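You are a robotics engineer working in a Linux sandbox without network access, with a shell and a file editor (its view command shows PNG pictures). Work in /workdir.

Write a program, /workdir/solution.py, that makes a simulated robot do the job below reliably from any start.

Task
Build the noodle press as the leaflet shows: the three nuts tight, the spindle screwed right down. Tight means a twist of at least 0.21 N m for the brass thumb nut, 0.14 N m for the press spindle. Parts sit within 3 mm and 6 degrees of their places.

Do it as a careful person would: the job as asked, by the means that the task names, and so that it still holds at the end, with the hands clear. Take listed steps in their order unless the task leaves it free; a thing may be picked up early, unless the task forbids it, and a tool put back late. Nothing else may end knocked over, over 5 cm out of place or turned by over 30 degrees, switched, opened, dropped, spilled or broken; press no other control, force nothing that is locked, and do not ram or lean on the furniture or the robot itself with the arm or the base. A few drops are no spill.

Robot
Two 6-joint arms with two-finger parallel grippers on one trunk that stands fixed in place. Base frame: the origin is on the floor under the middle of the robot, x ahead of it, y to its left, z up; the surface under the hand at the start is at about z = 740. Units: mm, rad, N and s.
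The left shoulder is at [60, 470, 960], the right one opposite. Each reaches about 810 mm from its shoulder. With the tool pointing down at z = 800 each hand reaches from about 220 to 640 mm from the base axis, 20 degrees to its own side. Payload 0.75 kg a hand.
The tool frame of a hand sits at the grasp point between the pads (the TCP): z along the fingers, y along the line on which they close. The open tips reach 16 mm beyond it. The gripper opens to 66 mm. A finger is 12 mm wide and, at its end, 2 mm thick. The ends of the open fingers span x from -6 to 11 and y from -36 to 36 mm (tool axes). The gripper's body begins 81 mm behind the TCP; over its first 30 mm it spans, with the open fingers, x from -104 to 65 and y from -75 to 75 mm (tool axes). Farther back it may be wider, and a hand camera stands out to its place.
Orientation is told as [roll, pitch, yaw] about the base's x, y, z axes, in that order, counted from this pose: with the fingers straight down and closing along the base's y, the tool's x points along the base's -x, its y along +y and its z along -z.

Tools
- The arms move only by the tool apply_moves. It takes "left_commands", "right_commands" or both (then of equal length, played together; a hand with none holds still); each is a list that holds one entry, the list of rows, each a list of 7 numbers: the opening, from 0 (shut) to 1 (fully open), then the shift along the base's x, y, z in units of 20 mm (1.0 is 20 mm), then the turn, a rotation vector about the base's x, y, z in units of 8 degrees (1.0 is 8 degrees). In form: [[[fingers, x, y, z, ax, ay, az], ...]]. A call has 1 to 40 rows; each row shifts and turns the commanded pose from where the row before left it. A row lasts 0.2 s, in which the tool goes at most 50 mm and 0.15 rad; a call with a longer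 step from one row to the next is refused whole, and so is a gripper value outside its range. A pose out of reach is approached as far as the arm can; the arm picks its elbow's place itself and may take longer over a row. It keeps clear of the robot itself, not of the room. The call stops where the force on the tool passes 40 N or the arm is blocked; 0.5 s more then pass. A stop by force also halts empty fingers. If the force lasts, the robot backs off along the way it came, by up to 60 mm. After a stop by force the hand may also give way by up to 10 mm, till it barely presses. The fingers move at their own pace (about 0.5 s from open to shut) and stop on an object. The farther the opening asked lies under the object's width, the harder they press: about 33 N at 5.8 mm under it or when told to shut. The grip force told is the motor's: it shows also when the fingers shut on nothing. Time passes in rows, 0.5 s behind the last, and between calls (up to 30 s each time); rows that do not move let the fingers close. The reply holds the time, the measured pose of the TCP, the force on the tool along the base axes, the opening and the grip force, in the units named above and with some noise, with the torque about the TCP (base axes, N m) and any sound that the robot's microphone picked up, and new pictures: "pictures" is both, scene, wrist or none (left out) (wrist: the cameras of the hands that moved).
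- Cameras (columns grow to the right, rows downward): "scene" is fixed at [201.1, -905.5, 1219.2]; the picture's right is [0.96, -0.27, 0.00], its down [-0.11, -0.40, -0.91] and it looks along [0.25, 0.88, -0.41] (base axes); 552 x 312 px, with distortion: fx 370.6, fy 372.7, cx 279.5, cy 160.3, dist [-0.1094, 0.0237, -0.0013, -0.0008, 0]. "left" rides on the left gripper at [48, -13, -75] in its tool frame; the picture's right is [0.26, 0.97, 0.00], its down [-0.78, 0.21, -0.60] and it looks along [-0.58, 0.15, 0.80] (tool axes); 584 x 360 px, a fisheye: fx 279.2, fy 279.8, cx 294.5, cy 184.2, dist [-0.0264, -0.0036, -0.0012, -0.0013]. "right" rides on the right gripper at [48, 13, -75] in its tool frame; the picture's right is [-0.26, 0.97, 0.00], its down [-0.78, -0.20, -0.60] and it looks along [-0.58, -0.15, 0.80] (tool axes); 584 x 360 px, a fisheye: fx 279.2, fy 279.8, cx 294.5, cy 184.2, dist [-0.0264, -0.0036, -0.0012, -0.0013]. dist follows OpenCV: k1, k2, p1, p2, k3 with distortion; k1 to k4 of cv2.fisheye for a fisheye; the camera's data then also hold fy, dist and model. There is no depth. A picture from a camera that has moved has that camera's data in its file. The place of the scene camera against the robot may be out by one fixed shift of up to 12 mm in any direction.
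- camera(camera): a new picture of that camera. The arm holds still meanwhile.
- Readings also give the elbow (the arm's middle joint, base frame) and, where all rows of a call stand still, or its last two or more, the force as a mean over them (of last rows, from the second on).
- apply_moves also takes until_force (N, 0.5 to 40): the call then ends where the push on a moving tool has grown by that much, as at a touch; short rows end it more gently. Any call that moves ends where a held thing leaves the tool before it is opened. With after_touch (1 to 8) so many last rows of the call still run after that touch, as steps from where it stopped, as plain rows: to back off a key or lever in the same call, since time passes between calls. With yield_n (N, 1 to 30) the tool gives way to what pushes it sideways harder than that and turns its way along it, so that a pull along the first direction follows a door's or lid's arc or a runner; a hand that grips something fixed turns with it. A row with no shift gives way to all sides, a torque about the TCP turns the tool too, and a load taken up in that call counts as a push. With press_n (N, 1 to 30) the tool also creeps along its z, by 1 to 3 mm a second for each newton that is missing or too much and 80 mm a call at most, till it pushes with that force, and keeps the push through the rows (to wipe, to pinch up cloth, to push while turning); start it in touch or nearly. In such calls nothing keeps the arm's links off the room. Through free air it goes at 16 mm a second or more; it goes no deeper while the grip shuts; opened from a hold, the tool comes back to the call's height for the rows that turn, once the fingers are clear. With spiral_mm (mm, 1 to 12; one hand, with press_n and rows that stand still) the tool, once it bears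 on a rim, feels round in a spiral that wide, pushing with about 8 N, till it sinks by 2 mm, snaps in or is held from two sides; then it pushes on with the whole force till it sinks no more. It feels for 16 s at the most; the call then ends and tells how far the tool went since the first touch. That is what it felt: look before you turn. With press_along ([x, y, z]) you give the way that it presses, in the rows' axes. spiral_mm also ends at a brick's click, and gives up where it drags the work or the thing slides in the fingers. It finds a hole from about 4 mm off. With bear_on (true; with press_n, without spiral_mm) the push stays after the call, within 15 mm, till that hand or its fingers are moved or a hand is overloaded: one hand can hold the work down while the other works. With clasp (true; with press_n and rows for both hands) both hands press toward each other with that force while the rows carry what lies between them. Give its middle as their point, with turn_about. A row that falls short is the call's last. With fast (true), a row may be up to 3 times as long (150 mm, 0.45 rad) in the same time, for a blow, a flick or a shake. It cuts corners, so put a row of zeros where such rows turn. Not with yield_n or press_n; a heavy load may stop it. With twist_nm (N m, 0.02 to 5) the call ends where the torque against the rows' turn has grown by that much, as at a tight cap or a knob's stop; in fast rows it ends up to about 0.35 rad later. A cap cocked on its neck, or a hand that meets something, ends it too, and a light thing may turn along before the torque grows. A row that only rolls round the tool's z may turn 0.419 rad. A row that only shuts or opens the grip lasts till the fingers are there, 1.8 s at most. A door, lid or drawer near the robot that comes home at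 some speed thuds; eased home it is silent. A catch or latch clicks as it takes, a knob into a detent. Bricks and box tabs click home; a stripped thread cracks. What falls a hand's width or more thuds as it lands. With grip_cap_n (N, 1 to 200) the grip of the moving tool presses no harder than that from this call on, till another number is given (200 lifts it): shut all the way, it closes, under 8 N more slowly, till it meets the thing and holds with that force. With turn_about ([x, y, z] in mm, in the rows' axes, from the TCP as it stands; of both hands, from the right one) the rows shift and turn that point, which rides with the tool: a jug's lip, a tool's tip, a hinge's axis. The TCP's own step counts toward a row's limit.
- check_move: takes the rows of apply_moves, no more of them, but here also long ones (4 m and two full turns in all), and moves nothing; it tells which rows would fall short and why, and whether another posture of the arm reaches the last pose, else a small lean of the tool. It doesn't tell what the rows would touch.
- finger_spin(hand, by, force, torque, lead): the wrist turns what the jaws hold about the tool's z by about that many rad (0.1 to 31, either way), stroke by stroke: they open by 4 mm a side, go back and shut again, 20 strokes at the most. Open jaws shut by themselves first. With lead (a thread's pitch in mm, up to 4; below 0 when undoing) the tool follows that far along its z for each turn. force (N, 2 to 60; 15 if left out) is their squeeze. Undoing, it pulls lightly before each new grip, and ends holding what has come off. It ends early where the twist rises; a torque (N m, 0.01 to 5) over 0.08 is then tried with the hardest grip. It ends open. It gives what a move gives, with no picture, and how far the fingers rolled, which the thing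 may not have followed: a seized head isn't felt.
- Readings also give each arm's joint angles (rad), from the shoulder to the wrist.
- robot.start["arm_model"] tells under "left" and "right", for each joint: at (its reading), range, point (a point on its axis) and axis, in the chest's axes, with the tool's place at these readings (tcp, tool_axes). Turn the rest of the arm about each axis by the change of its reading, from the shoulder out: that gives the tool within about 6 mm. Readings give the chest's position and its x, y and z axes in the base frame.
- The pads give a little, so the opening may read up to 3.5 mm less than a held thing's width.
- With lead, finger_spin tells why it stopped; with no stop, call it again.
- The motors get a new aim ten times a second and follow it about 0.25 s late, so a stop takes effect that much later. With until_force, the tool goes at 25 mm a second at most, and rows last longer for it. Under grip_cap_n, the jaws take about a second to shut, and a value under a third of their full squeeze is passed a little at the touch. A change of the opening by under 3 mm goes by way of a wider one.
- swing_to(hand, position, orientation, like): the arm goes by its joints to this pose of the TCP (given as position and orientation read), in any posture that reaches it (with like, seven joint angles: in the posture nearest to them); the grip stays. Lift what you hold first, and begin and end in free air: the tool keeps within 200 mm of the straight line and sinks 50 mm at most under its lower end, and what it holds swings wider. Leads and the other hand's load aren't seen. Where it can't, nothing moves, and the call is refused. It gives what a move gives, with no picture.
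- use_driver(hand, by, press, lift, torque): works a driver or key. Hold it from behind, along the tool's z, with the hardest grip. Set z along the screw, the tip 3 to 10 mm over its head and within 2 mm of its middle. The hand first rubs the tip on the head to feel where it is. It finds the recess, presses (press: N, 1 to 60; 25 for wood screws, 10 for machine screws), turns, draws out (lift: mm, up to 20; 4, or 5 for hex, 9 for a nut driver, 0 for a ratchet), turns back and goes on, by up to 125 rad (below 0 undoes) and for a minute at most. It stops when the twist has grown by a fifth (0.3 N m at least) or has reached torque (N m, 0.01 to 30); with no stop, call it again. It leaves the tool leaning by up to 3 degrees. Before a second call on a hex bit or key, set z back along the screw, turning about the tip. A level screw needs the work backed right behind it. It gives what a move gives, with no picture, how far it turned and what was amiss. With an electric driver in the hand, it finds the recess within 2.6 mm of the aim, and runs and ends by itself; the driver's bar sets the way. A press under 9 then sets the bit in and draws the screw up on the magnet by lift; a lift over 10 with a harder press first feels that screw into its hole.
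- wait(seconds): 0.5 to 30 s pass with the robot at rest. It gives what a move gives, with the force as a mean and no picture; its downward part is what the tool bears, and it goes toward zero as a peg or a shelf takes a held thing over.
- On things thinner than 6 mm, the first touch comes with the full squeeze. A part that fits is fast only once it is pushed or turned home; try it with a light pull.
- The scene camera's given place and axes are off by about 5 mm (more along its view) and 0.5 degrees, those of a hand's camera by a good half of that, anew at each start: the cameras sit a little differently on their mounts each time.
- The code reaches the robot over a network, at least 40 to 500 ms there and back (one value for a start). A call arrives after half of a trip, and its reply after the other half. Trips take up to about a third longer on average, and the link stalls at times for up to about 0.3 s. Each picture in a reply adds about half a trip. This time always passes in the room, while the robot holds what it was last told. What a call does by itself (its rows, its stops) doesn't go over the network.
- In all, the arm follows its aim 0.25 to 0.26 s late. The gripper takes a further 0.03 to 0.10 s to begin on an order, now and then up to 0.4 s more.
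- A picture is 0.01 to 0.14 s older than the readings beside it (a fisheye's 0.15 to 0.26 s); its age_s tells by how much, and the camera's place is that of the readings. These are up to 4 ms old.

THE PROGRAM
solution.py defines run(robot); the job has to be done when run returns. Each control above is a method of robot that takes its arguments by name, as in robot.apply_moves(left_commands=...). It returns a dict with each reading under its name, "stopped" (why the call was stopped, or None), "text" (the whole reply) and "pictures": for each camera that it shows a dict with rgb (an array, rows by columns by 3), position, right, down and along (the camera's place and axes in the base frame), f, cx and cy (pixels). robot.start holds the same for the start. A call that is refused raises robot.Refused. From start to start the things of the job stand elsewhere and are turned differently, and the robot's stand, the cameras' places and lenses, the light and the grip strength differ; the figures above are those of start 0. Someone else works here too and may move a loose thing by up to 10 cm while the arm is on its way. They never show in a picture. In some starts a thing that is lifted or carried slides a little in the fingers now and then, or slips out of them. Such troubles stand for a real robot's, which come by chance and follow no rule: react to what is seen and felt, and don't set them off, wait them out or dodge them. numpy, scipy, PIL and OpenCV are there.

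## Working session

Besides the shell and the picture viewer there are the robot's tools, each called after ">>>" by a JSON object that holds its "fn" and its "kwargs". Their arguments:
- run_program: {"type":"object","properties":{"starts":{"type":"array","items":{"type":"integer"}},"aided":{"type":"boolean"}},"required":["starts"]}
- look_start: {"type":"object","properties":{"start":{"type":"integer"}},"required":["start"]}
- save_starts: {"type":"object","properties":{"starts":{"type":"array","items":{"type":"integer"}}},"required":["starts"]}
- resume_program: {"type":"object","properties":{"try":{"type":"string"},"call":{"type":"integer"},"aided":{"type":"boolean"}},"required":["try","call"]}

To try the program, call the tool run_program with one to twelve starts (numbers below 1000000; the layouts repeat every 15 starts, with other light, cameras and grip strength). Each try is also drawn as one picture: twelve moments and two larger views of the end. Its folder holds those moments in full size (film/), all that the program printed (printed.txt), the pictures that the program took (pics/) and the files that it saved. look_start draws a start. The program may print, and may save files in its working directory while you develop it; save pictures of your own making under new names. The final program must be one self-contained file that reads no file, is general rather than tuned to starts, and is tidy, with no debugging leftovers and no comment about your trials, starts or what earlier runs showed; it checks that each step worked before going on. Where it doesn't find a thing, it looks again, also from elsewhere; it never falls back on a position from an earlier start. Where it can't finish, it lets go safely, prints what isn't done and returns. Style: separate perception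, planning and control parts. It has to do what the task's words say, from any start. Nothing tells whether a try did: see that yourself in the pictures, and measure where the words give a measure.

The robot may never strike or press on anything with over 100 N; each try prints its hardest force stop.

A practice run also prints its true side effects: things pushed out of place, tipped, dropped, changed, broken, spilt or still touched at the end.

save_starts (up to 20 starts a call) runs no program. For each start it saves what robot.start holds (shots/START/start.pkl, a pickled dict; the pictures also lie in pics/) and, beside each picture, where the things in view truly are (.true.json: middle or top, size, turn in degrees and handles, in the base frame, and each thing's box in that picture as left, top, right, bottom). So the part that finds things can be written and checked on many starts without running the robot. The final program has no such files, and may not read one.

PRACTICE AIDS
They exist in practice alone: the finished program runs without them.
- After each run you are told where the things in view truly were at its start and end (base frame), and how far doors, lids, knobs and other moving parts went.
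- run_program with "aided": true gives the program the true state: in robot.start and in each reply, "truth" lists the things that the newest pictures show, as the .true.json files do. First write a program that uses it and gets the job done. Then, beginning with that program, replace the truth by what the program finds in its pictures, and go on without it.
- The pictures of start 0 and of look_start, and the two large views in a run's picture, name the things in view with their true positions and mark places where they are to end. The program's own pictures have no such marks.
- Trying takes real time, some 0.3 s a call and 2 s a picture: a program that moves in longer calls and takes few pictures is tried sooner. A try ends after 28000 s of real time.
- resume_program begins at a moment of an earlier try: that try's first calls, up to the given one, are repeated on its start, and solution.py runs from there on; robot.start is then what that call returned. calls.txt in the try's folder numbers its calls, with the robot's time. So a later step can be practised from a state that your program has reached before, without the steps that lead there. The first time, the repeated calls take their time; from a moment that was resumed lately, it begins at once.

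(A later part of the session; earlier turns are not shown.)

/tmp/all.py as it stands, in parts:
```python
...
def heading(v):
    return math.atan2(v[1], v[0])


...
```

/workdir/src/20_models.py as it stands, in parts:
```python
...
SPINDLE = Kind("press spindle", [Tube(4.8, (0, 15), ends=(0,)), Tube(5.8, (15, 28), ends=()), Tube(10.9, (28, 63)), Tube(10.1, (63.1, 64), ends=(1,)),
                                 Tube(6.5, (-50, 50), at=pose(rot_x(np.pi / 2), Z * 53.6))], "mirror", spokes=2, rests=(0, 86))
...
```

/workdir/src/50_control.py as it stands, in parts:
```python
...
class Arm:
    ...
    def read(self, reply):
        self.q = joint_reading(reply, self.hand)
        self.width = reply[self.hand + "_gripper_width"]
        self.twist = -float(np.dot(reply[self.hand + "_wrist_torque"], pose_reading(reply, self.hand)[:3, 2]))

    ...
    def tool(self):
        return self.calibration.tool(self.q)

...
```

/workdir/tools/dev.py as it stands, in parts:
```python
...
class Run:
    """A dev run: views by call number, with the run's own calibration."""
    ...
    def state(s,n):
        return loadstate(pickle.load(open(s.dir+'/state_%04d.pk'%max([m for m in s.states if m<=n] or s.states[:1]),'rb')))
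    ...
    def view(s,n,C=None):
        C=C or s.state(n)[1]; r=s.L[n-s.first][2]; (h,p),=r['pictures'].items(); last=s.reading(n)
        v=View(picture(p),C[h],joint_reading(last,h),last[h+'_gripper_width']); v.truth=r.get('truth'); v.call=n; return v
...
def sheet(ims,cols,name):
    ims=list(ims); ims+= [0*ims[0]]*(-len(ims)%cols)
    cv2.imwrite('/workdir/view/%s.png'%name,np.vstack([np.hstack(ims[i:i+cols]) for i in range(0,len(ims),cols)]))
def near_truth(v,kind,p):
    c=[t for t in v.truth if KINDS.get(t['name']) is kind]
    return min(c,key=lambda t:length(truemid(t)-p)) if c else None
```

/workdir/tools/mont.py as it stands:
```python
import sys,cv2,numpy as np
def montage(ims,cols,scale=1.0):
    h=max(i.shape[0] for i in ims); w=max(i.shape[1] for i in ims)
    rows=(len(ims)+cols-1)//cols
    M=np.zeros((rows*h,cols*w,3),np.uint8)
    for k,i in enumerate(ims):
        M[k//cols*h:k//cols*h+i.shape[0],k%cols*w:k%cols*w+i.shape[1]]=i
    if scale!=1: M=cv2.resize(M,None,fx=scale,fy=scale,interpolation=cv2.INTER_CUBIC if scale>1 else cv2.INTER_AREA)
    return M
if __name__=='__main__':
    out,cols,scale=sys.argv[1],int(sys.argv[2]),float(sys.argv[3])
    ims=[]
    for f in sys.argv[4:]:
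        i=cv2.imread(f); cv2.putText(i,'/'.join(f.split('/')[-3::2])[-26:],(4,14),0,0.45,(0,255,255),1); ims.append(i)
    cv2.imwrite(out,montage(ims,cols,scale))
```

```bash
cd /workdir; cat src/42_* src/50_*; cat dev/*.py tools/build.py
```

```text
# ======================================================================================
# Planning: drawing the foot near enough for an upright hand to turn the nuts and the spindle
# ======================================================================================

NUT_REACH, SPINDLE_REACH = 570.0, 559.0
FOOT_GYRATION, DRAG_LAG = 60.0, 50.0
Drag = collections.namedtuple("Drag", "hand rod tool shift track")


def overreach(centres, yaws, margin=0.0):
    """How far beyond an upright hand's reach the worst of the nuts and the spindle is, for poses of the foot."""
    def distance(points):
        return np.min([length(points - SHOULDER[hand][:2]) for hand in HANDS], 0)

    angles = np.add.outer([heading(spoke[:3, 0]) for spoke in SPOKES], yaws)
    rods = centres + ROD_CIRCLE * np.stack([np.cos(angles), np.sin(angles)], -1)
    return np.maximum(0, np.maximum(distance(rods).max(0) - NUT_REACH, distance(centres) - SPINDLE_REACH) + margin)


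def trailed(centre, pin, shifts, count=12):
    """The tracks of the foot's centre, and how far it turns, when a rod is moved by each of the shifts."""
    angles, tracks = np.full(len(shifts), heading(pin - centre)), []
    for done in np.arange(1, count + 1) / count:
        angles = angles + ROD_CIRCLE * (np.cos(angles) * shifts[:, 1] - np.sin(angles) * shifts[:, 0]) / count / (ROD_CIRCLE ** 2 + FOOT_GYRATION ** 2)
        tracks.append(pin + done * shifts - ROD_CIRCLE * np.stack([np.cos(angles), np.sin(angles)], 1))
    return np.stack(tracks, 1), angles - heading(pin - centre)


def board_gap(boards, points):
    local = [abs(carried(inverse(board.T), points @ np.eye(2, 3))[..., :2]) - BOARD_HALF for board in boards]
    return np.min([length(np.maximum(p, 0)) for p in local], 0)


def next_drag(planner, farthest=np.inf):
    """The pull at a rod that brings the foot best within reach; None if it is, and no farther than that from either arm."""
    scene = planner.scene
    centre, yaw = scene.foot.T[:2, 3], heading(scene.foot.T[:3, 0])
    if overreach(centre, yaw) == 0 and all(length(centre - SHOULDER[hand][:2]) < farthest for hand in HANDS):
        return None
    shifts, options = grid(np.arange(-200, 41, 8), span(96, 8)), []
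    for index, rod in enumerate(RODS):
        tracks, turns = trailed(centre, (scene.foot.T @ rod)[:2, 3], shifts)
        ends, gaps = tracks[:, -1], board_gap(scene.boards, tracks) - FOOT_RADIUS
        cost = 0.25 * overreach(ends, yaw + turns, 10.0) + 0.01 * length(shifts)
        cost += sum((np.maximum(0, length(ends - SHOULDER[hand][:2]) - 560) / 80) ** 2 for hand in HANDS)
        cost += 0.5 * np.maximum(0, min(12, board_gap(scene.boards, centre) - FOOT_RADIUS) - gaps.min(1))
        cost += 0.2 * np.maximum(0, scene.low[0] + FOOT_RADIUS + 20 - ends[:, 0])
        options += [(cost[i], (index, np.r_[shifts[i], 0], np.vstack([centre, tracks[i]]))) for i in np.argsort(cost)[:12]]
    cloud = scene.cloud(without=scene.loose)

    def judge(option):
        index, shift, track = option
        pin = scene.foot.T @ RODS[index]
        stack = [part.skin for part in scene.foot.riders if part.kind is not NUT]
        tips = max([TABLE_Z + 85] + [points[length(points[:, :2] - pin[:2, 3]) < 16, 2].max(initial=0) + 4 for points in stack])
        holds = []
        for hand, grip, T in itertools.product(HANDS, grips_at((0, 0, 0), Y, 8, [6], leans=LEANS[:7]), alike_poses(CUP, upright(pin, tips), 0)):
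            tool = T @ grip.tool
            cost = planner.effort(hand, tool, shifted(tool, Z * (TABLE_Z + ROD_TOP + 20 - tips))) + 1.5 * (1 - (unit(shift) @ tool[:3, 1]) ** 2)
            if cost < np.inf:
                holds.append((cost + planner.effort(hand, shifted(tool, shift + DRAG_LAG * unit(shift)), shifted(tool, shift + Z * 90)), (hand, tool)))
        return cheapest(holds, lambda hold: (tightness(hand_shape(50).clearance(hold[1], cloud)), Drag(hold[0], index, hold[1], shift, track)))

    drag = cheapest(options, judge)[1]
    if drag is None:
        raise Setback("no way to draw the foot nearer")
    return drag


def swept_ground(drag):
    """Points on the ground that the foot passes over."""
    return (drag.track[:, None] + np.vstack([circle(48) * r for r in (FOOT_RADIUS, 60, 25)])[:, :2]).reshape(-1, 2)


def clearing_carry(planner, drag):
    """A carry that takes a loose part out of the foot's way, or None if the way is free."""
    ground = swept_ground(drag)
    tree = cKDTree(ground)
    blocking = [part for part in planner.scene.loose if tree.query(part.skin[:, :2])[0].min() < 18 and part.skin[:, 2].min() < BOARD_Z - 3]
    if not blocking:
        return None
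    carry = planner.move_aside(blocking, ground)
    if carry is None:
        raise Setback("no way to clear the foot's way")
    return carry


# ======================================================================================
# Control: rows for soft arms
# ======================================================================================

FRICTION_LAG = np.array([5, 10, 8.5, 2.5, 2.5, 5.5]) * 1e-3
DITHER = np.outer([2, -2, 1.5, -1.5, 1, -1, 0], FRICTION_LAG * [1, 1, -1, 1, -1, 1])
ROW_TURN, ROW_SHIFT, ROW_ROLL, ROWS_PER_CALL = 0.14, 46.0, 0.41, 40


def sag(q):
    """How far the joints hang below their command under the arm's own weight."""
    fore = q[1] + q[2]
    hand = math.sin(fore) * math.cos(q[4]) + math.cos(fore) * math.sin(q[4]) * math.cos(q[3])
    elbow = 5.0 * math.sin(fore) + 0.9 * hand
    return np.array([0, 8.4 * math.sin(q[1] + ELBOW_BEND) + elbow, elbow, 0, 0, 0]) * 2e-3


def eased(count):
    t = np.arange(1, count + 1) / count
    return t if count < 3 else 0.4 * t + 0.3 * (1 - np.cos(np.pi * t))


class Arm:
    """One arm. `goal` is where its joints are meant to be, `q` where they were read, `twist` the torque against driving a screw."""

    def __init__(self, robot, hand):
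        self.robot, self.hand = robot, hand
        self.calibration = Calibration(hand, robot.start)
        self.opening, self.load, self.in_hand, self.parked = FULL_OPENING, None, None, False
        self.read(robot.start)
        self.rebase()

    def read(self, reply):
        self.q = joint_reading(reply, self.hand)
        self.width = reply[self.hand + "_gripper_width"]
        self.twist = -float(np.dot(reply[self.hand + "_wrist_torque"], pose_reading(reply, self.hand)[:3, 2]))

    def rebase(self, limp=False):
        """Takes up the command where a stop has left it."""
        self.goal, self.trim = self.q, np.zeros(6)
        self.command = forward(self.hand, self.q if limp else self.q - sag(self.q))[2]
        self.sent = self.goal, self.command

    def rewind(self):
        """Forgets rows that were made but never sent."""
        self.goal, self.command = self.sent

    @property
    def tool(self):
        return self.calibration.tool(self.q)

    @property
    def aim(self):
        return self.calibration.tool(self.goal)

    @property
    def roll(self):
        """The last joint's goal, which falls as a screw is driven home."""
        return SIDE[self.hand] * self.goal[5]

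    @property
    def miss(self):
        return twist_between(self.aim, self.tool)

    def row(self, twist=np.zeros(6)):
        self.command = nudged(self.command, twist)
        return np.r_[self.opening / FULL_OPENING, twist[3:] / 20, np.degrees(twist[:3]) / 8].tolist()

    def rows_toward(self, q):
        twist = twist_between(self.command, nudged(forward(self.hand, q - sag(q))[2], self.trim))
        count = 1 + int(max(length(twist[:3]) / ROW_TURN, length(twist[3:]) / ROW_SHIFT))
        return [self.row(twist / count) for _ in range(count)]

    def rows_along(self, path):
        """Rows that lead each joint along the path by as much as its friction holds it back."""
        rows = []
        for q in path:
            rows += self.rows_toward(q + FRICTION_LAG * np.clip((q - self.goal) / 0.002, -1, 1))
            self.goal = q
        return rows

    def rows_rest(self):
        """Rows that drop that lead, so that a shake leaves the joints where they are."""
        return self.rows_toward(self.goal)

    def rows_dither(self):
        """Rows that shake the joints free of their friction."""
        return [row for offset in DITHER for row in self.rows_toward(self.goal + offset)] + [self.row()]

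    def rows_wiggle(self, radius=10.5):
        """Rows that rub the load round in a spiral, out and in again, while it bears on something."""
        rows = self.rows_rest()
        centre = self.command[:3, 3]
        for t in np.linspace(0, 1, 25)[1:]:
            point = centre + radius * math.sin(np.pi * t) ** 0.6 * rot_z(3 * TURN * t)[:, 0]
            rows.append(self.row(np.r_[0, 0, 0, point - self.command[:3, 3]]))
        return rows

    def path_through(self, stations):
        """Evenly paced joint angles from the goal through the stations."""
        corners = np.array([self.goal, *stations])
        fine = np.concatenate([np.linspace(a, b, 8, endpoint=False) for a, b in zip(corners, corners[1:])] + [corners[-1:]])
        poses = [forward(self.hand, q)[2] for q in fine]
        steps = np.array([twist_between(a, b) for a, b in zip(poses, poses[1:])])
        time = np.r_[0, np.cumsum(np.maximum(length(steps[:, :3]) / 0.095, length(steps[:, 3:]) / 32) + 1e-6)]
        moments = eased(int(time[-1]) + 1) * time[-1]
        return np.stack([np.interp(moments, time, column) for column in fine.T], 1)

    def path_to(self, target, pace):
        """Joint angles along the straight line to a tool pose."""
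        start = self.aim
        twist = twist_between(start, target)
        count = 1 + int(max(length(twist[:3]) / 0.06, length(twist[3:]) / pace))
        path = [self.calibration.joints(nudged(start, twist * t)) for t in eased(count)]
        if any(q is None for q in path):
            raise Setback("a pose lies out of reach")
        return path

    def rows_line(self, target, pace=16.0):
        return self.rows_along(self.path_to(target, pace))

    def go(self, rows, hold=0):
        """Plays rows that nothing is meant to stop."""
        stopped = play({self: rows + [self.row()] * hold})
        if stopped:
            raise Setback("the %s arm was %s" % (self.hand, stopped))

    def settle(self, rows=(), tolerance=0.6, rounds=3):
        """Plays the rows, then trims the command till the readings meet the goal."""
        rows = list(rows)
        for _ in range(rounds):
            self.go(rows + self.rows_dither())
            miss, rows = self.miss, []
            aside = miss[3:] + (np.cross(miss[:3], self.tool[:3, :3] @ self.in_hand[:3, 3]) if self.load else 0)
            if length(aside[:2]) < tolerance and abs(miss[5]) < 1.5 + tolerance and length(miss[:3]) < 0.012 * tolerance:
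                break
            limit = np.repeat([0.05, 12.0], 3)
            self.trim = np.clip(self.trim - miss * [0.8, 0.8, 0.8, 1, 1, 0.7], -limit, limit)

    def set_opening(self, opening):
        self.opening = min(max(opening, 0.0), FULL_OPENING)
        self.go([self.row()])

    def close_on(self, width):
        """Shuts the fingers, and tells whether they hold something of that width."""
        self.set_opening(0)
        return self.holds(width)

    def holds(self, width):
        return max(1.0, width - 4.5) < self.width < width + 3.0

    def rows_roll(self, angle, pace=ROW_ROLL):
        """Rows that turn the last joint alone; a positive angle drives a screw home."""
        count = 1 + int(abs(angle) / pace)
        self.goal = self.goal + [0, 0, 0, 0, 0, -SIDE[self.hand] * angle]
        return [self.row(np.r_[self.command[:3, 2] * angle / count, 0, 0, 0]) for _ in range(count)]

    def look(self):
        picture = self.robot.camera(camera=self.hand)["pictures"][self.hand]
        return View(picture, self.calibration, self.q, self.width)


def play(rows, **options):
    """Sends the rows of one or both arms; returns why they were stopped, or None."""
    robot, count = next(iter(rows)).robot, max(len(r) for r in rows.values())
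    rows = {arm: r + [arm.row()] * (count - len(r)) for arm, r in rows.items()}
    for first in range(0, count, ROWS_PER_CALL):
        commands = {arm.hand + "_commands": [r[first:first + ROWS_PER_CALL]] for arm, r in rows.items()}
        try:
            reply = robot.apply_moves(**commands, **options)
        except robot.Refused as refusal:
            reply = {**robot.wait(seconds=0.5), "stopped": "refused: %s" % refusal}
        for arm in rows:
            arm.read(reply)
            arm.sent = arm.goal, arm.command
            if reply["stopped"]:
                arm.rebase(limp="now the measured one" in reply["stopped"])
        if reply["stopped"]:
            return reply["stopped"]
    return None
def expm(v): return Rot.from_rotvec(v).as_matrix()
def logm(R): return Rot.from_matrix(R).as_rotvec()
def jac(h,q):
    s=1 if h=='right' else -1
    A=Rz(s*q[0]); e=SH[h]+A@Ry(q[1]+A1)@[0,0,L1]; B=A@Ry(q[1]+q[2]); w=e+B@[0,0,L2]; C=B@Rz(s*q[3]); E=C@Ry(q[4])@Rz(s*q[5])
    p=w+E[:,2]*L3
    return np.array([np.r_[np.cross(a,p-o),a] for o,a in zip([SH[h],SH[h],e,w,w,w],[s*np.eye(3)[2],A[:,1],A[:,1],s*B[:,2],C[:,1],s*E[:,2]])]).T
class Arm:
    def __init__(s,x,h):
        s.x=x; s.h=h; s.off=np.zeros(6); s.shift=np.zeros(3); s.f=np.array([5.5,9,9,5,3,6.5])*1e-3; s.bias=np.zeros(6); s.grip=1.
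        s.cmd=fk(h,s.q)
    @property
    def q(s):
        q=q6(s.x.last,s.h); p,R=s.x.pose(s.h); p0,Ra=fk(s.h,q); W=np.array([1/.2]*3+[1/.001]*3)
        J=jac(s.h,q)*W[:,None]; e=np.r_[p-p0,logm(R@Ra.T)]*W
        return q+np.linalg.solve(J.T@J+np.eye(6)/.002**2,J.T@e)
    def pose(s):
        p,R=fk(s.h,s.q+s.off); return p+s.shift,R
    def ik(s,p,R):
        q=ik(s.h,np.array(p,float)-s.shift,R)
        if q is None: raise RuntimeError('unreachable %s'%p)
        return q-s.off
    def row(s,c):
        p,R=fk(s.h,c); r=[s.grip,*((p-s.cmd[0])/20),*(np.degrees(logm(R@s.cmd[1].T))/8)]; s.cmd=(p,R); return [float(v) for v in r]
    def send(s,rows,**k): return s.x.call('apply_moves',**{s.h+'_commands':[rows]},**k)
    def rebase(s): s.cmd=fk(s.h,s.q-s.bias)
    def follow(s,qs,hold=2,learn=True,**k):
        q=s.q; rows=[]
        for qk in qs:
            push=s.f*np.clip((qk-q)/0.001,-1,1); q=qk; rows.append(s.row(qk-s.bias+push))
        rows+=[[s.grip,0,0,0,0,0,0]]*hold
        for i in range(0,len(rows),40):
            r=s.send(rows[i:i+40],**k)
            if r['stopped']: s.rebase(); return r
        if learn: s.bias=s.bias+s.q-q
        return r
    def steps(s,n):
        t=np.arange(1,n+1)/n; return t if n<3 else 0.3*t+0.7*(1-np.cos(np.pi*t))/2
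    def joints(s,q1,step=25,**k):
        q0=s.q; P=[fk(s.h,q0+(q1-q0)*t) for t in np.linspace(0,1,9)]
        n=max(max(np.linalg.norm(a[0]-b[0])/step,np.linalg.norm(logm(a[1]@b[1].T))/0.085) for a,b in zip(P,P[1:]))*8
        return s.follow([q0+(q1-q0)*t for t in s.steps(int(n)+1)],**k)
    def line(s,p,R=None,step=20,**k):
        p0,Ra=s.pose(); R=Ra if R is None else R; w=logm(R@Ra.T); p=np.array(p,float)
< truncated lines 314-366 >
...(s.goal)); s.trim=np.zeros(6)
    def row(s,q):
        p,R=fk(s.h,q-sag(q)); p=p+s.trim[:3]; R=expm(s.trim[3:])@R
        r=[s.grip,*((p-s.cmd[0])/20),*(np.degrees(logm(R@s.cmd[1].T))/8)]; s.cmd=(p,R); return [float(v) for v in r]
    def send(s,rows,**k): return s.x.call('apply_moves',**{s.h+'_commands':[rows]},**k)
    def follow(s,qs,hold=0,dither=False,**k):
        rows=[]
        for q in qs:
            rows.append(s.row(q+FR*np.clip((q-s.goal)/0.002,-1,1))); s.goal=q
        if dither: rows+=[s.row(s.goal+FR*[1,1,-1,1,-1,1]*m) for m in (2,-2,1.5,-1.5,1,-1,0)]
        rows+=[[s.grip,0,0,0,0,0,0]]*hold
        for i in range(0,len(rows),40):
            r=s.send(rows[i:i+40],**k)
            if r['stopped']: s.rebase(); return r
        return r
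    def steps(s,n):
        t=np.arange(1,n+1)/n; return t if n<3 else 0.4*t+0.6*(1-np.cos(np.pi*t))/2
    def joints(s,q1,step=30,**k):
        q0=s.goal; P=[fk(s.h,q0+(q1-q0)*t) for t in np.linspace(0,1,9)]
        n=max(max(np.linalg.norm(a[0]-b[0])/step,np.linalg.norm(logm(a[1]@b[1].T))/0.085) for a,b in zip(P,P[1:]))*8
        return s.follow([q0+(q1-q0)*t for t in s.steps(int(n)+1)],**k)
    def line(s,p,R=None,step=20,**k):
        p0,Ra=s.true(s.goal); R=Ra if R is None else R; w=logm(R@Ra.T); p=np.array(p,float)
        n=int(max(np.linalg.norm(p-p0)/step,np.linalg.norm(w)/0.08))+1
        return s.follow([s.ik(p0+(p-p0)*t,expm(w*t)@Ra) for t in s.steps(n)],**k)
    def by(s,d,**k): return s.line(s.true(s.goal)[0]+d,**k)
    def err(s):
        p0,Ra=s.pose(); p,R=s.true(s.goal); return np.r_[p0-p,logm(Ra@R.T)]
    def settle(s,tol=0.6,n=3,first=True):
        o=''
        for i in range(n):
            if i or first: s.follow([],dither=True,hold=1)
            e=s.err(); o+=f' {e[:3].round(1)}{np.linalg.norm(e[3:])*1e3:.0f}'
            if np.linalg.norm(e[:2])<tol and abs(e[2])<2.5 and np.linalg.norm(e[3:])<0.008: break
            if i<n-1: s.trim=s.trim-e*[1,1,.7,.8,.8,.8]
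        print('  settle',o)
    def go(s,p,R,**k): return s.joints(s.ik(p,R),**k)
    def hand(s,g,n=1,**k):
        s.grip=g; return s.send([[g,0,0,0,0,0,0]]*n,**k)
    def show(s,tag=''):
        l=s.x.last; h=s.h; p,R=s.pose()
        print(tag,h[0],l['time_s'],p.round(1),'e',s.err()[:3].round(1),'F',l.get(h+'_contact_force'),'T',l[h+'_wrist_torque'],'w',l[h+'_gripper_width'],l[h+'_grasp_force'],l.get('stopped') or '')
    def text(s):
        print('   |',' | '.join(t for t in s.x.last['text'].split('\n') if not t.startswith(('left_','right_','chest','time_s','left joints','right joints'))))
np.set_printoptions(suppress=True,linewidth=200)
def setup(robot):
    x=X(robot); f=robot.start['left_position'][0]; cal=min(CAL.values(),key=lambda d:abs(d['key']-f))
    T={}
    for t in robot.start['truth']: T.setdefault(t['name'].split()[-1] if 'sleeve' not in t['name'] else t['name'].split()[0],[]).append(t)
    return x,cal['n'],Arm(x,'left',cal['left']),Arm(x,'right',cal['right']),T
def rods(t):
    return [A_([t['centre'][0],t['centre'][1],889.])+Rz(np.radians(t['yaw']+a))@[70.5,0,0] for a in (90,210,330)]
def lookat(p,target,up):
    z=A_(target,float)-p; z/=np.linalg.norm(z); x=A_(up,float)-z*(z@up); x/=np.linalg.norm(x); return np.array([x,np.cross(z,x),z]).T
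def tell(x,cam,*names):
    r=x.pic(cam)
    for t in r['truth']:
        if any(n in t['name'] for n in names): print('    truth',t['name'],t['centre'],t['yaw'],t['tilt'])
def park(a):
    p=[250,430*(1 if a.h=='left' else -1),1050]; a.go(p,radial(a.h,p,0))
def truth(x,cam,name,near):
    r=x.pic(cam); c=[t for t in r['truth'] if name in t['name']]
    if not c: print('    truth none'); return
    t=min(c,key=lambda t:np.linalg.norm(A_(t['centre'])-near)); print('    truth',name,t['centre'],t['yaw'],t['tilt']); return A_(t['centre'])
def roll(a,ang,hold=0,**k):
    n=int(abs(ang)/.41)+1; z=a.cmd[1][:,2]; rows=[[a.grip,0.,0.,0.,*[float(v) for v in np.degrees(z*ang/n)/8]]]*n+[[a.grip,0,0,0,0,0,0]]*hold
    r=a.send(rows,**k); a.cmd=(a.cmd[0],a.cmd[1]@Rz(ang)); a.goal=a.goal+[0,0,0,0,0,ang*(1 if a.h=='right' else -1)]
    if r['stopped']: a.rebase()
def run(robot):
    x,n,l,r,T=setup(robot); print('start',n)
    try: globals()['t%d'%n](x,l,r,T)
    finally: x.save()
CAL={2: {'n': 2, 'key': 376.8, 'left': {'off': [-0.0102, -0.0043, 0.0059, 0.0344, 0.0106, 0.0041], 'rot': [-0.0033, 0.0042, 0.0003], 'mount': [-1.8, -1.1, 0.6], 'shift': [4.4, 2.0, -0.1]}, 'right': {'off': [0.0097, 0.0002, 0.0021, -0.0338, -0.0288, 0.0294], 'rot': [0.0005, -0.0057, 0.0001], 'mount': [-0.2, 2.3, 2.8], 'shift': [-6.0, 0.7, -0.0]}}, 3: {'n': 3, 'key': 360.7, 'left': {'off': [0.0149, -0.0024, -0.0002, -0.0469, 0.0163, 0.0007], 'rot': [-0.001, 0.0048, -0.0007], 'mount': [0.1, 2.2, 1.0], 'shift': [2.0, -2.4, -1.6]}, 'right': {'off': [-0.0203, 0.0003, -0.0064, 0.0576, -0.0116, -0.0367], 'rot': [-0.0025, 0.0005, -0.0007], 'mount': [1.0, -0.6, -0.1], 'shift': [-4.5, -2.5, 1.7]}}, 7: {'n': 7, 'key': 271.9, 'left': {'off': [-0.0152, 0.0067, -0.0012, 0.0544, 0.0061, -0.104], 'rot': [0.0053, -0.0033, 0.0029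], 'mount': [-0.6, 0.1, 2.2], 'shift': [2.4, 2.8, 3.8]}, 'right': {'off': [-0.0071, 0.0029, -0.0037, 0.0132, 0.0418, -0.0344], 'rot': [0.0019, -0.0034, -0.0016], 'mount': [-1.2, 2.0, 2.7], 'shift': [5.7, -0.4, -1.0]}}, 8: {'n': 8, 'key': 323.6, 'left': {'off': [-0.0138, -0.0044, -0.0002, 0.0418, -0.0003, -0.0534], 'rot': [-0.0005, -0.0006, 0.0006], 'mount': [1.5, 2.6, -3.0], 'shift': [-1.8, 2.7, -0.4]}, 'right': {'off': [-0.0122, -0.001, -0.0026, 0.0392, 0.042, -0.0154], 'rot': [-0.0012, -0.0022, -0.0017], 'mount': [-2.8, 3.3, 1.1], 'shift': [8.1, -3.0, -1.4]}}, 13: {'n': 13, 'key': 334.8, 'left': {'off': [0.0348, 0.0021, -0.008, -0.0938, -0.0447, -0.0233], 'rot': [0.0018, -0.0031, 0.0009], 'mount': [3.1, -1.7, -5.2], 'shift': [-12.3, -2.8, -1.0]}, 'right': {'off': [-0.011, 0.0054, -0.0076, 0.032, 0.0055, 0.0003], 'rot': [0.001, -0.0027, -0.0003], 'mount': [1.2, 1.4, -0.5], 'shift': [-0.4, -0.7, 3.8]}}, 19: {'n': 19, 'key': 364.8, 'left': {'off': [0.0077, 0.0038, -0.003, -0.0272, -0.0225, 0.012], 'rot': [-0.0021, -0.0038, -0.001], 'mount': [3.5, 1.5, -1.4], 'shift': [-6.9, -0.1, 1.3]}, 'right': {'off': [-0.0209, -0.0086, -0.0042, 0.0742, 0.0588, -0.0129], 'rot': [-0.0025, -0.0037, -0.0004], 'mount': [-1.2, -0.1, 0.5], 'shift': [12.4, -4.7, -3.3]}}}


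# ---- development instrumentation
import base64 as _b64, zlib as _zlib
np.set_printoptions(suppress=True, linewidth=220, precision=1)
_R = [None]; _F = open("trace.txt", "w"); _cpu = [_time.process_time()]
_NAMES = {'iron press foot':FOOT,'catch dish':DISH,'long steel sleeve':LONG_SLEEVE,'short black sleeve':SHORT_SLEEVE,'red cup holder':HOLDER,'brass noodle cup':CUP,'piston':PISTON,'blue bridge':BRIDGE,'brass thumb nut':NUT,'press spindle':SPINDLE}
def _say(*a):
    r = _R[0]; print("%4d %6.1f" % (r.n, r.t), *a, file=_F, flush=True)
def _v(x, d=1): return "(" + ",".join("%.*f" % (d, t) for t in x) + ")"
def _tw(t): return _v(t[3:]) + _v(np.degrees(t[:3]))
def _true(thing):
    best = None
    for t in _R[0].truth or []:
        if _NAMES.get(t["name"]) is thing.kind:
            c = np.array(t["centre"], float)
            if thing.kind in (HOLDER, BRIDGE): c = c - rot_z(np.radians(t["yaw"])) @ [0, 17.6, 0]
            d = thing.middle - c
            if best is None or length(d) < length(best[0]): best = d, t
    return "" if best is None else " err%s t%s" % (_v(best[0]), best[1]["tilt"])
def _wrap(cls, name, before=None, after=None):
    f = getattr(cls, name)
    def g(*a, **k):
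        if before: before(*a, **k)
        r = f(*a, **k)
        if after: after(r, *a, **k)
        return r
    setattr(cls, name, g)
_lean = lambda T: round(np.degrees(np.arccos(min(1, -T[2, 2]))))
def _th(t): return "%s %s t%.1f" % (t.kind.name, _v(t.middle), np.degrees(tilt_of(t.T))) + _true(t)
_wrap(Scene, "track", after=lambda r, s, views, thing, *a, **k: _say("    track %.2f" % r, _th(thing)))
_wrap(Scene, "track_held", after=lambda r, s, view, part, in_hand, *a: _say("    held %.2f" % r, _th(part), "slid", _tw(twist_between(in_hand, inverse(view.tool) @ part.T))))
_wrap(Scene, "track_seated", after=lambda r, s, view, part, seat, *a: _say("    seated %.2f" % r, _th(part), "gap", _tw(twist_between(seat, part.T))))
_wrap(Scene, "track_screw", after=lambda r, s, view, part, lowest: _say("    screw %.2f" % r, _th(part), "gap", _tw(twist_between(lowest, part.T))))
_wrap(Scene, "sighting_over", after=lambda r, s, views, kind, seat, *a: _say("    hint %.2f" % r[0], _th(r[1]), "gap", _tw(twist_between(seat, r[1].T))))
_wrap(Job, "tighten", before=lambda s, arm, *a: _TW.clear(), after=lambda r, s, arm, *a: _say("   tighten %.2f" % r, " ".join(_TW), "miss", _tw(arm.miss)))
_TW = []
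_wrap(Arm, "read", after=lambda r, s, reply: _TW.append("%.2f:%.2f:%.1f" % (SIDE[s.hand] * s.q[5], s.twist, s.width)))
_wrap(Job, "pull", after=lambda r, s, arm, tool, shift: _say("   pulled", _v(r), "of", _v(shift)))
_wrap(Job, "sight_seat", after=lambda r, s, arm, *a: _say("   seat gap", _tw(r), "miss", _tw(arm.miss), "w%.1f" % arm.width))
_wrap(Job, "carry_out", before=lambda s, c: _say("CARRY", c.hand, _th(c.part), "lean %d>%d" % (_lean(c.take.T @ c.grip.tool), _lean(c.put.T @ c.grip.tool)), "w%.0f" % c.grip.width, "to", _v(c.put.T[:3, 3], 0), "DOWN" * (c.step is SET_DOWN), "drop", c.put.drop))
_wrap(Job, "draw_foot", before=lambda s, d: _say("DRAG", d.hand, d.rod, _v(d.shift), _v(d.track[-1])))
_wrap(Job, "screw", before=lambda s, p: _say("SCREW", _th(p)))
_wrap(Job, "recover", before=lambda s: _say("RECOVER", s.focus), after=lambda r, s: [_say("   known", _th(t)) for t in s.scene.foot.group + s.scene.loose])
_wrap(Job, "enter", before=lambda s, *a: _say("  enter"), after=lambda r, s, *a: _say("  entered"))
_wrap(Arm, "close_on", after=lambda r, s, w: _say("   close", r, "w%.1f" % s.width, "miss", _tw(s.miss)))
_wrap(Arm, "rows_wiggle", before=lambda s, *a: _say("   wiggle, miss", _tw(s.miss)))
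_wrap(Job, "withdraw", before=lambda s, arm, *a: _say("   let go, miss", _tw(arm.miss), "w%.1f" % arm.width))
_wrap(Setback, "__init__", before=lambda s, *a: _say("!! SETBACK", *a))
_play = play
def play(rows, **options):
    r = _play(rows, **options)
    if options: _say("   stroke", [("%.2f" % a.roll, "%.2f" % a.twist, "w%.1f" % a.width, _tw(a.miss)) for a in rows], options)
    if r: _say("   stopped:", r, ["%.2f" % a.twist for a in rows], options)
    return r
def _snapshot(job):
    D = dumpstate(job.scene, {h: a.calibration for h, a in job.arms.items()})
    for h in D["C"]:
        p = D["C"][h]["picture"]; D["C"][h]["picture"] = {**p, "rgb": cv2.imencode(".jpg", np.asarray(p["rgb"]))[1]}
    D["arms"] = {h: {k: v for k, v in vars(a).items() if k not in ("robot", "calibration", "load")} for h, a in job.arms.items()}
    D["job"] = {k: v for k, v in vars(job).items() if k not in ("arms", "scene", "planner", "tight", "recover")}
    D["tight"] = [job.scene.foot.riders.index(p) for p in job.tight if p in job.scene.foot.riders]
    _pickle.dump(D, open("state_%04d.pk" % _R[0].n, "wb"))
    _say("state, cpu %.0f" % (_time.process_time() - _cpu[0]))
_wrap(Job, "next_step", before=_snapshot)
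def run(robot):
    r = _R[0] = _Logged(robot)
    try:
        if _RESUME:
            D = _pickle.loads(_zlib.decompress(_b64.b64decode(_RESUME)))
            scene, C = loadstate(D)
            r.start = {**robot.start, "pictures": {h: C[h].picture for h in HANDS}}
            if "left_position" not in r.start: r.start.update(D["last"])
            job = Job(r); job.scene = scene; r.n = D["n"]
            for h, a in job.arms.items(): vars(a).update(D["arms"][h]); a.calibration = C[h]; a.sent = a.goal, a.command
            vars(job).update(D["job"]); job.planner = Planner(scene, C); job.tight = [scene.foot.riders[i] for i in D["tight"]]
            recover = job.recover
            def first(): job.recover = recover
            job.recover = first
        else:
            job = Job(r)
        _HOOK(job)
        job.run()
    except Exception:
        _tb.print_exc(); _say(_tb.format_exc()); print(_tb.format_exc()[-900:])
    import resource; _say("END cpu %.0f" % _time.process_time(), "rss", resource.getrusage(0).ru_maxrss // 1024)
def _HOOK(job): pass


import pickle as _pickle, time as _time, traceback as _tb
class _Logged:
    """Development wrapper: records all calls, pictures as PNG."""
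    def __init__(s, robot):
        s.r = robot; s.start = robot.start; s.Refused = robot.Refused; s.f = open("log.pk", "wb"); s.n = 0; s.t = 0; s.truth = None
        s.put("start", {}, robot.start)
    def put(s, name, k, r):
        r = dict(r)
        if r.get("pictures"):
            r["pictures"] = {h: {**p, "rgb": cv2.imencode(".png", np.asarray(p["rgb"]))[1]} for h, p in r["pictures"].items()}
            s.truth = r.get("truth")
        s.t = r.get("time_s", s.t)
        _pickle.dump((name, k, r), s.f); s.f.flush()
    def __getattr__(s, name):
        def call(**k):
            r = getattr(s.r, name)(**k); s.n += 1; s.put(name, k, r); return r
        return call


_ALL={k.name:k for k in [FOOT,BOARD,PEGS,STAND,LEAFLET,*PARTS]}
def dumpstate(S,C):
    d=lambda L:[(t.kind.name,t.T) for t in L]
    return dict(C={h:dict(vars(C[h])) for h in C},foot=d(S.foot.group),boards=d(S.boards),fixtures=d(S.fixtures),loose=d(S.loose),low=S.low,high=S.high)
def loadstate(D):
    u=lambda L:[Thing(_ALL[n],T) for n,T in L]
    S=Scene.__new__(Scene); S.foot,*r=u(D['foot']); S.foot.riders=r; S.boards=u(D['boards']); S.fixtures=u(D['fixtures']); S.loose=u(D['loose']); S.low,S.high=D['low'],D['high']
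    C={h:Calibration.__new__(Calibration) for h in HANDS}
    for h in C:
        vars(C[h]).update(D['C'][h]); p=C[h].picture
        if np.ndim(p['rgb'])<3: C[h].picture={**p,'rgb':cv2.imdecode(p['rgb'],1)}
    return S,C
"""build.py [final | dev [RUN CALL] [+extra.py]]"""
import sys,glob,pickle,zlib,base64,re
src=''.join(open(f).read() for f in sorted(glob.glob('/workdir/src/*.py')))
a=[x for x in sys.argv[1:] if x[0]!='+']; extra=[x[1:] for x in sys.argv[1:] if x[0]=='+']
if a[0]=='dev':
    res=''
    if len(a)>1:
        D=pickle.load(open('/workdir/runs/%s/state_%04d.pk'%(a[1],int(a[2])),'rb')); D['n']=int(a[2])
        f=open('/workdir/runs/%s/log.pk'%a[1],'rb'); L=[]
        while True:
            try: L.append(pickle.load(f)[2])
            except Exception: break
        first=int(open('/workdir/runs/%s/trace.txt'%a[1]).readline().split()[0])
        last={}
        for r in L[:D['n']-first+1]: last.update({k:v for k,v in r.items() if k.startswith(('left_','right_'))})
        D['last']=last
        res=base64.b64encode(zlib.compress(pickle.dumps(D))).decode()
    src+=''.join(open('/workdir/dev/%s.py'%n).read() for n in ('log','state','instr'))+'_RESUME = %r\n'%res+''.join(open(e).read() for e in extra)
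compile(src,'solution.py','exec')
open('/workdir/solution.py','w').write(src); print(len(src.splitlines()),'lines')
```

```bash
cd /workdir; ls runs | tail -5; cat tools/dev.py; cat tools/tr.py; grep -n "held" runs/018*/trace.txt | cut -c1-200 | head -60
```

```text
015_start54
015_start55
016_start51
017_start51
018_start51
import glob,pickle,sys,time,os
_src=''.join(open(f).read() for f in sorted(glob.glob('/workdir/src/*.py')))
open('/tmp/all.py','w').write(_src)
exec(compile(_src,'/tmp/all.py','exec'))
exec(open('/workdir/tools/mont.py').read().split('if __name__')[0])
np.set_printoptions(suppress=True,linewidth=200,precision=2)
KINDS={'iron press foot':FOOT,'catch dish':DISH,'long steel sleeve':LONG_SLEEVE,'short black sleeve':SHORT_SLEEVE,'red cup holder':HOLDER,'brass noodle cup':CUP,'piston':PISTON,'blue bridge':BRIDGE,'brass thumb nut':NUT,'press spindle':SPINDLE}
def readlog(run):
    if os.path.exists(run+'/log.pkl'):
        return [('start',{},e[1]) if len(e)==2 else e for e in pickle.load(open(run+'/log.pkl','rb'))]
    f=open(run+'/log.pk','rb'); L=[]
    while True:
        try: L.append(pickle.load(f))
        except Exception: return L
def picture(p):
    return p if np.ndim(p['rgb'])==3 else {**p,'rgb':cv2.imdecode(p['rgb'],1)}
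def loadviews(run,limit=999,first=False):
    L=readlog(run); C={h:Calibration(h,L[0][2]) for h in HANDS}; V=[]; last={}
    for i,(n,k,r) in enumerate(L):
        if 'left_position' in r or 'right_position' in r: last={**last,**r}
        if i==0 and not first: continue
        for h,p in (r.get('pictures') or {}).items():
            if h in HANDS and len(V)<limit:
                v=View(picture(p),C[h],joint_reading(last,h),last[h+'_gripper_width']); v.truth=r.get('truth'); v.call=i; V.append(v)
    return V,C
def truths(V):
    T=[]
    for v in V:
        for t in v.truth or []:
            if not any(u['name']==t['name'] and length(np.subtract(u['centre'],t['centre']))<6 for u in T): T.append(t)
    return T
def truemid(t):
    c=np.array(t['centre'],float)
    if KINDS.get(t['name']) in (HOLDER,BRIDGE): c=c-rot_z(np.radians(t['yaw']))@[0,17.6,0]
    return c
def truething(t):
    k=KINDS[t['name']]; p=truemid(t); p[2]=t['foot_top_z'][0]
    return Thing(k,pose(rot_z(np.radians(t['yaw'])),p))
def overlay(v,things,sc=1,blockers=None,mask=True,spacing=5):
    im=cv2.resize(v.rgb[...,::-1],None,fx=sc,fy=sc,interpolation=cv2.INTER_CUBIC).copy()
    if mask:
        cs,_=cv2.findContours(cv2.resize(v.clear,None,fx=sc,fy=sc),cv2.RETR_LIST,cv2.CHAIN_APPROX_NONE); cv2.drawContours(im,cs,-1,(255,0,255),1)
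    bl=[p for t in things for p in t.group if p.kind is not BOARD] if blockers is None else blockers
    for o in things:
        for q in (v.project(v.edges(o,bl,spacing)[0])+.5)*sc-.5: cv2.circle(im,(int(q[0]*8),int(q[1]*8)),6,(0,255,0),-1,cv2.LINE_AA,3)
    return im
SURV=sorted(glob.glob('/workdir/runs/01[34]_start*'))
def ground(run):
    V,C=loadviews(run,16)
    for h in HANDS: calibrate_mount([v for v in V if v.calibration.hand==h])
    for v in V: v.place()
    foot,boards=find_ground(V); return V,C,foot,boards
def cached(run):
    f='/tmp/g_%s.pk'%os.path.basename(run)
    if not os.path.exists(f):
        V,C,foot,boards=ground(run); l=find_leaflet(V,boards)
        pickle.dump(({h:vars(C[h]) for h in C},[v.twist for v in V],[t.T for t in [foot,l,*boards]]),open(f,'wb'))
    c,tw,Ts=pickle.load(open(f,'rb')); V,C=loadviews(run,16)
    for h in C: vars(C[h]).update(c[h])
    for v,t in zip(V,tw): v.twist=t; v.place()
    foot,l,*boards=[Thing(k,T) for k,T in zip([FOOT,LEAFLET,BOARD,BOARD],Ts)]
    balance(V,boards); return V,C,foot,boards,l
exec(open('/workdir/dev/state.py').read())

class Run:
    """A dev run: views by call number, with the run's own calibration."""
    def __init__(s,name):
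        s.dir='/workdir/runs/'+name; s.L=readlog(s.dir); s.first=int(open(s.dir+'/trace.txt').readline().split()[0])
        s.states=sorted(int(f[-7:-3]) for f in glob.glob(s.dir+'/state_*.pk'))
    def state(s,n):
        return loadstate(pickle.load(open(s.dir+'/state_%04d.pk'%max([m for m in s.states if m<=n] or s.states[:1]),'rb')))
    def reading(s,n):
        last={}
        for _,_,r in s.L[max(0,n-s.first-4):n-s.first+1]: last.update(r)
        return last
    def cams(s,lo=0,hi=99999): return [i+s.first for i,e in enumerate(s.L) if e[0]=='camera' and lo<=i+s.first<=hi]
    def view(s,n,C=None):
        C=C or s.state(n)[1]; r=s.L[n-s.first][2]; (h,p),=r['pictures'].items(); last=s.reading(n)
        v=View(picture(p),C[h],joint_reading(last,h),last[h+'_gripper_width']); v.truth=r.get('truth'); v.call=n; return v
def crop(v,point,half=70,sc=4,things=(),spacing=3):
    im=overlay(v,list(things),sc,mask=False,spacing=spacing); c=(v.project(np.array(point,float))*sc).astype(int); h=half*sc
    im=cv2.copyMakeBorder(im,h,h,h,h,cv2.BORDER_CONSTANT); c=np.clip(c,0,[584*sc,360*sc])
    im=im[c[1]:c[1]+2*h,c[0]:c[0]+2*h].copy(); cv2.putText(im,str(getattr(v,'call','')),(4,16),0,.55,(0,255,255),1); return im
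def sheet(ims,cols,name):
    ims=list(ims); ims+= [0*ims[0]]*(-len(ims)%cols)
    cv2.imwrite('/workdir/view/%s.png'%name,np.vstack([np.hstack(ims[i:i+cols]) for i in range(0,len(ims),cols)]))
def near_truth(v,kind,p):
    c=[t for t in v.truth if KINDS.get(t['name']) is kind]
    return min(c,key=lambda t:length(truemid(t)-p)) if c else None
"""tr.py RUN [N | a-b]: compact trace: steps and the N lines before each setback, or the calls a..b"""
import sys,re
L=[l.rstrip() for l in open('/workdir/runs/%s/trace.txt'%sys.argv[1])]
def sh(l):
    for a,b in (('long steel sleeve','long'),('short black sleeve','short'),('red cup holder','holder'),('brass thumb nut','nut'),('press foot','foot'),('catch dish','dish'),('brass cup','cup'),('blue bridge','bridge'),('press spindle','spindle'),('; the commanded pose is now the measured one',''),('-0.0','0'),('.0,',','),('.0)',')')): l=l.replace(a,b)
    return re.sub(r' +',' ',re.sub(r'^ *(\d+) +(\d+)\.\d',r'\1 \2s',l))[:170]
a=sys.argv[2] if len(sys.argv)>2 else '4'
if '-' in a:
    lo,hi=map(int,a.split('-'))
    for l in L:
        if re.match(r' *\d+ ',l) and lo<=int(l.split()[0])<=hi and ('known' not in l or len(sys.argv)>3): print(sh(l))
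else:
    n=int(a); keep=set()
    L=[l for l in L if 'known' not in l and 'state' not in l]
    for i,l in enumerate(L):
        if re.search('DRAG|SCREW|END|Traceback|Error',l): keep.add(i)
        if 'SETBACK' in l:
            keep|=set(range(i-n*('not found:' not in l),i+1))
            c=[j for j in range(i) if re.search('CARRY|SCREW|DRAG',L[j])]
            if c: keep.add(c[-1])
    for i in sorted(keep): print(sh(L[i]))
36: 633 1500.1 MORE 1.12 1.14 tw -0.03 w 0.0 (-14.8,-3.8,1.7)(-0.8,0.0,-0.1) [] stopped in row 4 (left hand): the held thing left the tool; the commanded pose is now the measured one
43: 645 1527.5     held 0.63 press spindle (335.3,-26.3,936.4) t1.1 err(4.3,3.7,0.4) t1 slid (0.4,-0.1,-4.2)(0.1,0.8,0.1)
48: 650 1538.2     held 0.65 press spindle (335.0,-26.4,916.5) t1.4 err(4.0,3.6,0.5) t1 slid (1.4,-0.2,-0.4)(0.2,1.5,-0.2)
53: 652 1542.3     held 0.64 press spindle (335.0,-26.7,935.9) t1.8 err(4.0,4.3,0.9) t1 slid (-0.3,0.3,0.2)(-0.4,-0.2,-0.0)
58: 658 1555.1     held 0.65 press spindle (337.3,-23.3,922.5) t0.8 err(4.3,3.7,0.5) t0 slid (1.3,0.4,-0.2)(-0.5,1.6,-0.1)
63: 660 1562.7     held 0.25 press spindle (336.3,-22.8,923.0) t1.4 err(3.3,4.2,1.0) t2 slid (0.5,1.4,-0.6)(-1.1,0.1,0.3)
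64: 660 1562.7     held 0.25 press spindle (336.3,-22.8,923.0) t1.4 err(3.3,4.2,1.0) t2 slid (0.5,1.4,-0.6)(-1.1,0.1,0.3)
69: 662 1570.7     held 0.24 press spindle (339.0,-20.7,922.5) t1.7 err(4.0,5.3,0.5) t3 slid (1.2,0.3,0.0)(-0.3,3.0,0.2)
70: 662 1570.7     held 0.24 press spindle (339.0,-20.7,922.5) t1.7 err(4.0,5.3,0.5) t3 slid (1.2,0.3,0.0)(-0.3,3.0,0.2)
74: 664 1575.2     held 0.22 press spindle (336.4,-24.2,940.2) t3.7 err(2.4,4.8,1.2) t4 slid (1.3,0.7,-1.1)(-0.5,0.4,0.3)
75: 664 1575.2     held 0.22 press spindle (336.4,-24.2,940.2) t3.7 err(2.4,4.8,1.2) t4 slid (1.3,0.7,-1.1)(-0.5,0.4,0.3)
80: 670 1588.7     held 0.23 press spindle (332.6,-27.2,913.0) t0.8 err(2.6,3.8,1.0) t2 slid (0.6,-0.8,-0.2)(0.8,0.6,0.3)
81: 670 1588.7     held 0.23 press spindle (332.6,-27.2,913.0) t0.8 err(2.6,3.8,1.0) t2 slid (0.6,-0.8,-0.2)(0.8,0.6,0.3)
86: 672 1593.3     held 0.23 press spindle (332.9,-26.9,934.4) t0.4 err(2.9,5.1,1.4) t2 slid (-1.4,0.8,0.3)(-0.7,-1.2,1.1)
87: 672 1593.3     held 0.23 press spindle (332.9,-26.9,934.4) t0.4 err(2.9,5.1,1.4) t2 slid (-1.4,0.8,0.3)(-0.7,-1.2,1.1)
92: 675 1599.9     held 0.25 press spindle (334.0,-23.0,913.8) t0.8 err(4.0,6.0,-0.2) t3 slid (-1.5,-0.8,1.8)(0.8,0.1,1.3)
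93: 675 1599.9     held 0.25 press spindle (334.0,-23.0,913.8) t0.8 err(4.0,6.0,-0.2) t3 slid (-1.5,-0.8,1.8)(0.8,0.1,1.3)
98: 677 1604.4     held 0.37 press spindle (336.0,-20.2,932.9) t1.5 err(5.0,8.8,-2.1) t3 slid (-3.1,0.1,2.3)(0.1,-1.4,2.6)
99: 677 1604.4     held 0.37 press spindle (336.0,-20.2,932.9) t1.5 err(5.0,8.8,-2.1) t3 slid (-3.1,0.1,2.3)(0.1,-1.4,2.6)
103: 680 1610.5     held 0.65 press spindle (335.6,-30.9,940.4) t4.0 err(4.6,4.1,0.4) t4 slid (6.1,-2.0,-3.6)(2.2,3.7,2.0)
107: 682 1614.1     held 0.65 press spindle (335.1,-26.2,937.1) t0.7 err(3.1,3.8,1.1) t0 slid (0.5,0.0,-0.5)(0.1,0.2,0.0)
112: 685 1620.0     held 0.64 press spindle (334.6,-28.1,915.1) t0.9 err(3.6,3.9,1.1) t1 slid (-0.0,0.5,0.0)(-0.5,-0.1,0.1)
118: 687 1624.1     held 0.66 press spindle (335.8,-29.2,937.4) t0.5 err(3.8,3.8,1.4) t0 slid (-0.2,-0.5,0.2)(0.5,-0.0,-0.1)
122: 690 1630.2     held 0.63 press spindle (334.1,-26.2,915.7) t1.6 err(3.1,3.8,1.7) t1 slid (1.6,0.8,-0.7)(-0.7,1.6,0.3)
```

```bash
cd /workdir; cat > /tmp/a.py <<'E'
exec(open('/workdir/tools/dev.py').read())
R=Run('018_start51'); ims=[]
for n in (658,660,662,670,677,680):
    v=R.view(n); t=near_truth(v,SPINDLE,np.array([335,-25,920])); print(n,t['centre'],t['yaw'],t['tilt'], np.degrees(heading(v.tool[:3,0])))
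    ims.append(cv2.resize(v.rgb[...,::-1],None,fx=1,fy=1))
sheet(ims,3,'a')
E
OPENBLAS_NUM_THREADS=1 python /tmp/a.py
```

```text
Traceback (most recent call last):
  File "/tmp/a.py", line 4, in <module>
    v=R.view(n); t=near_truth(v,SPINDLE,np.array([335,-25,920])); print(n,t['centre'],t['yaw'],t['tilt'], np.degrees(heading(v.tool[:3,0])))
  File "<string>", line 78, in view
  File "<string>", line 71, in state
ValueError: max() iterable argument is empty
```

View /workdir/view/a.png

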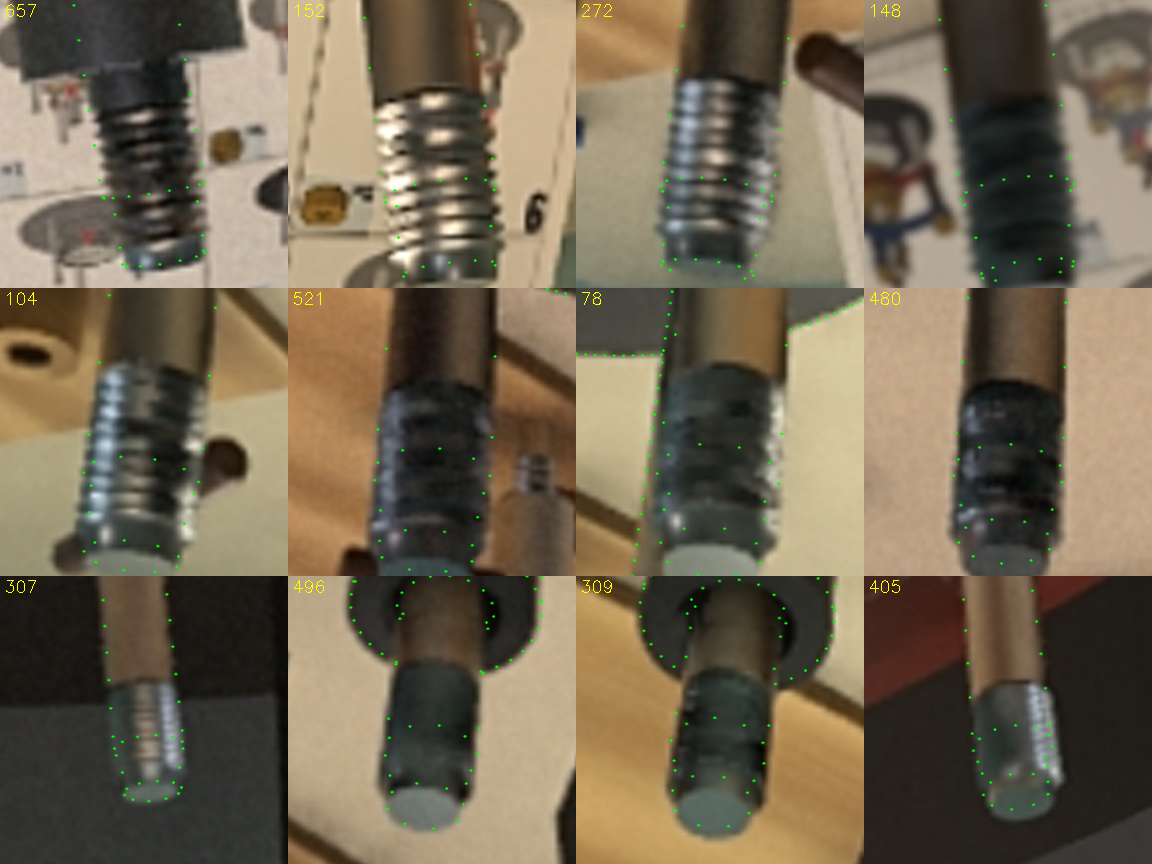

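```bash
cd /workdir; cat > /tmp/a.py <<'E'
exec(open('/workdir/tools/dev.py').read())
R=Run('018_start51'); ims=[]; C=Run('017_start51').state(600)[1]
for n in (658,660,662,670,677,680):
    v=R.view(n,C); t=near_truth(v,SPINDLE,np.array([335,-25,920])); print(n,t['centre'],t['yaw'],t['tilt'], np.degrees(heading(v.tool[:3,0])))
    ims.append(cv2.resize(v.rgb[...,::-1],None,fx=.8,fy=.8))
sheet(ims,3,'a')
E
OPENBLAS_NUM_THREADS=1 python /tmp/a.py
```

```text
658 [333.0, -27.0, 922.0] -27.0 0 -116.65439658675412
660 [333.0, -27.0, 922.0] -35.0 2 -116.69805583089504
662 [335.0, -26.0, 922.0] -35.0 3 -116.42279184683154
670 [330.0, -31.0, 912.0] -35.0 2 -116.41166665710034
677 [331.0, -29.0, 935.0] -36.0 3 -116.7152814625737
680 [331.0, -35.0, 940.0] -36.0 4 -116.67872944601127
```

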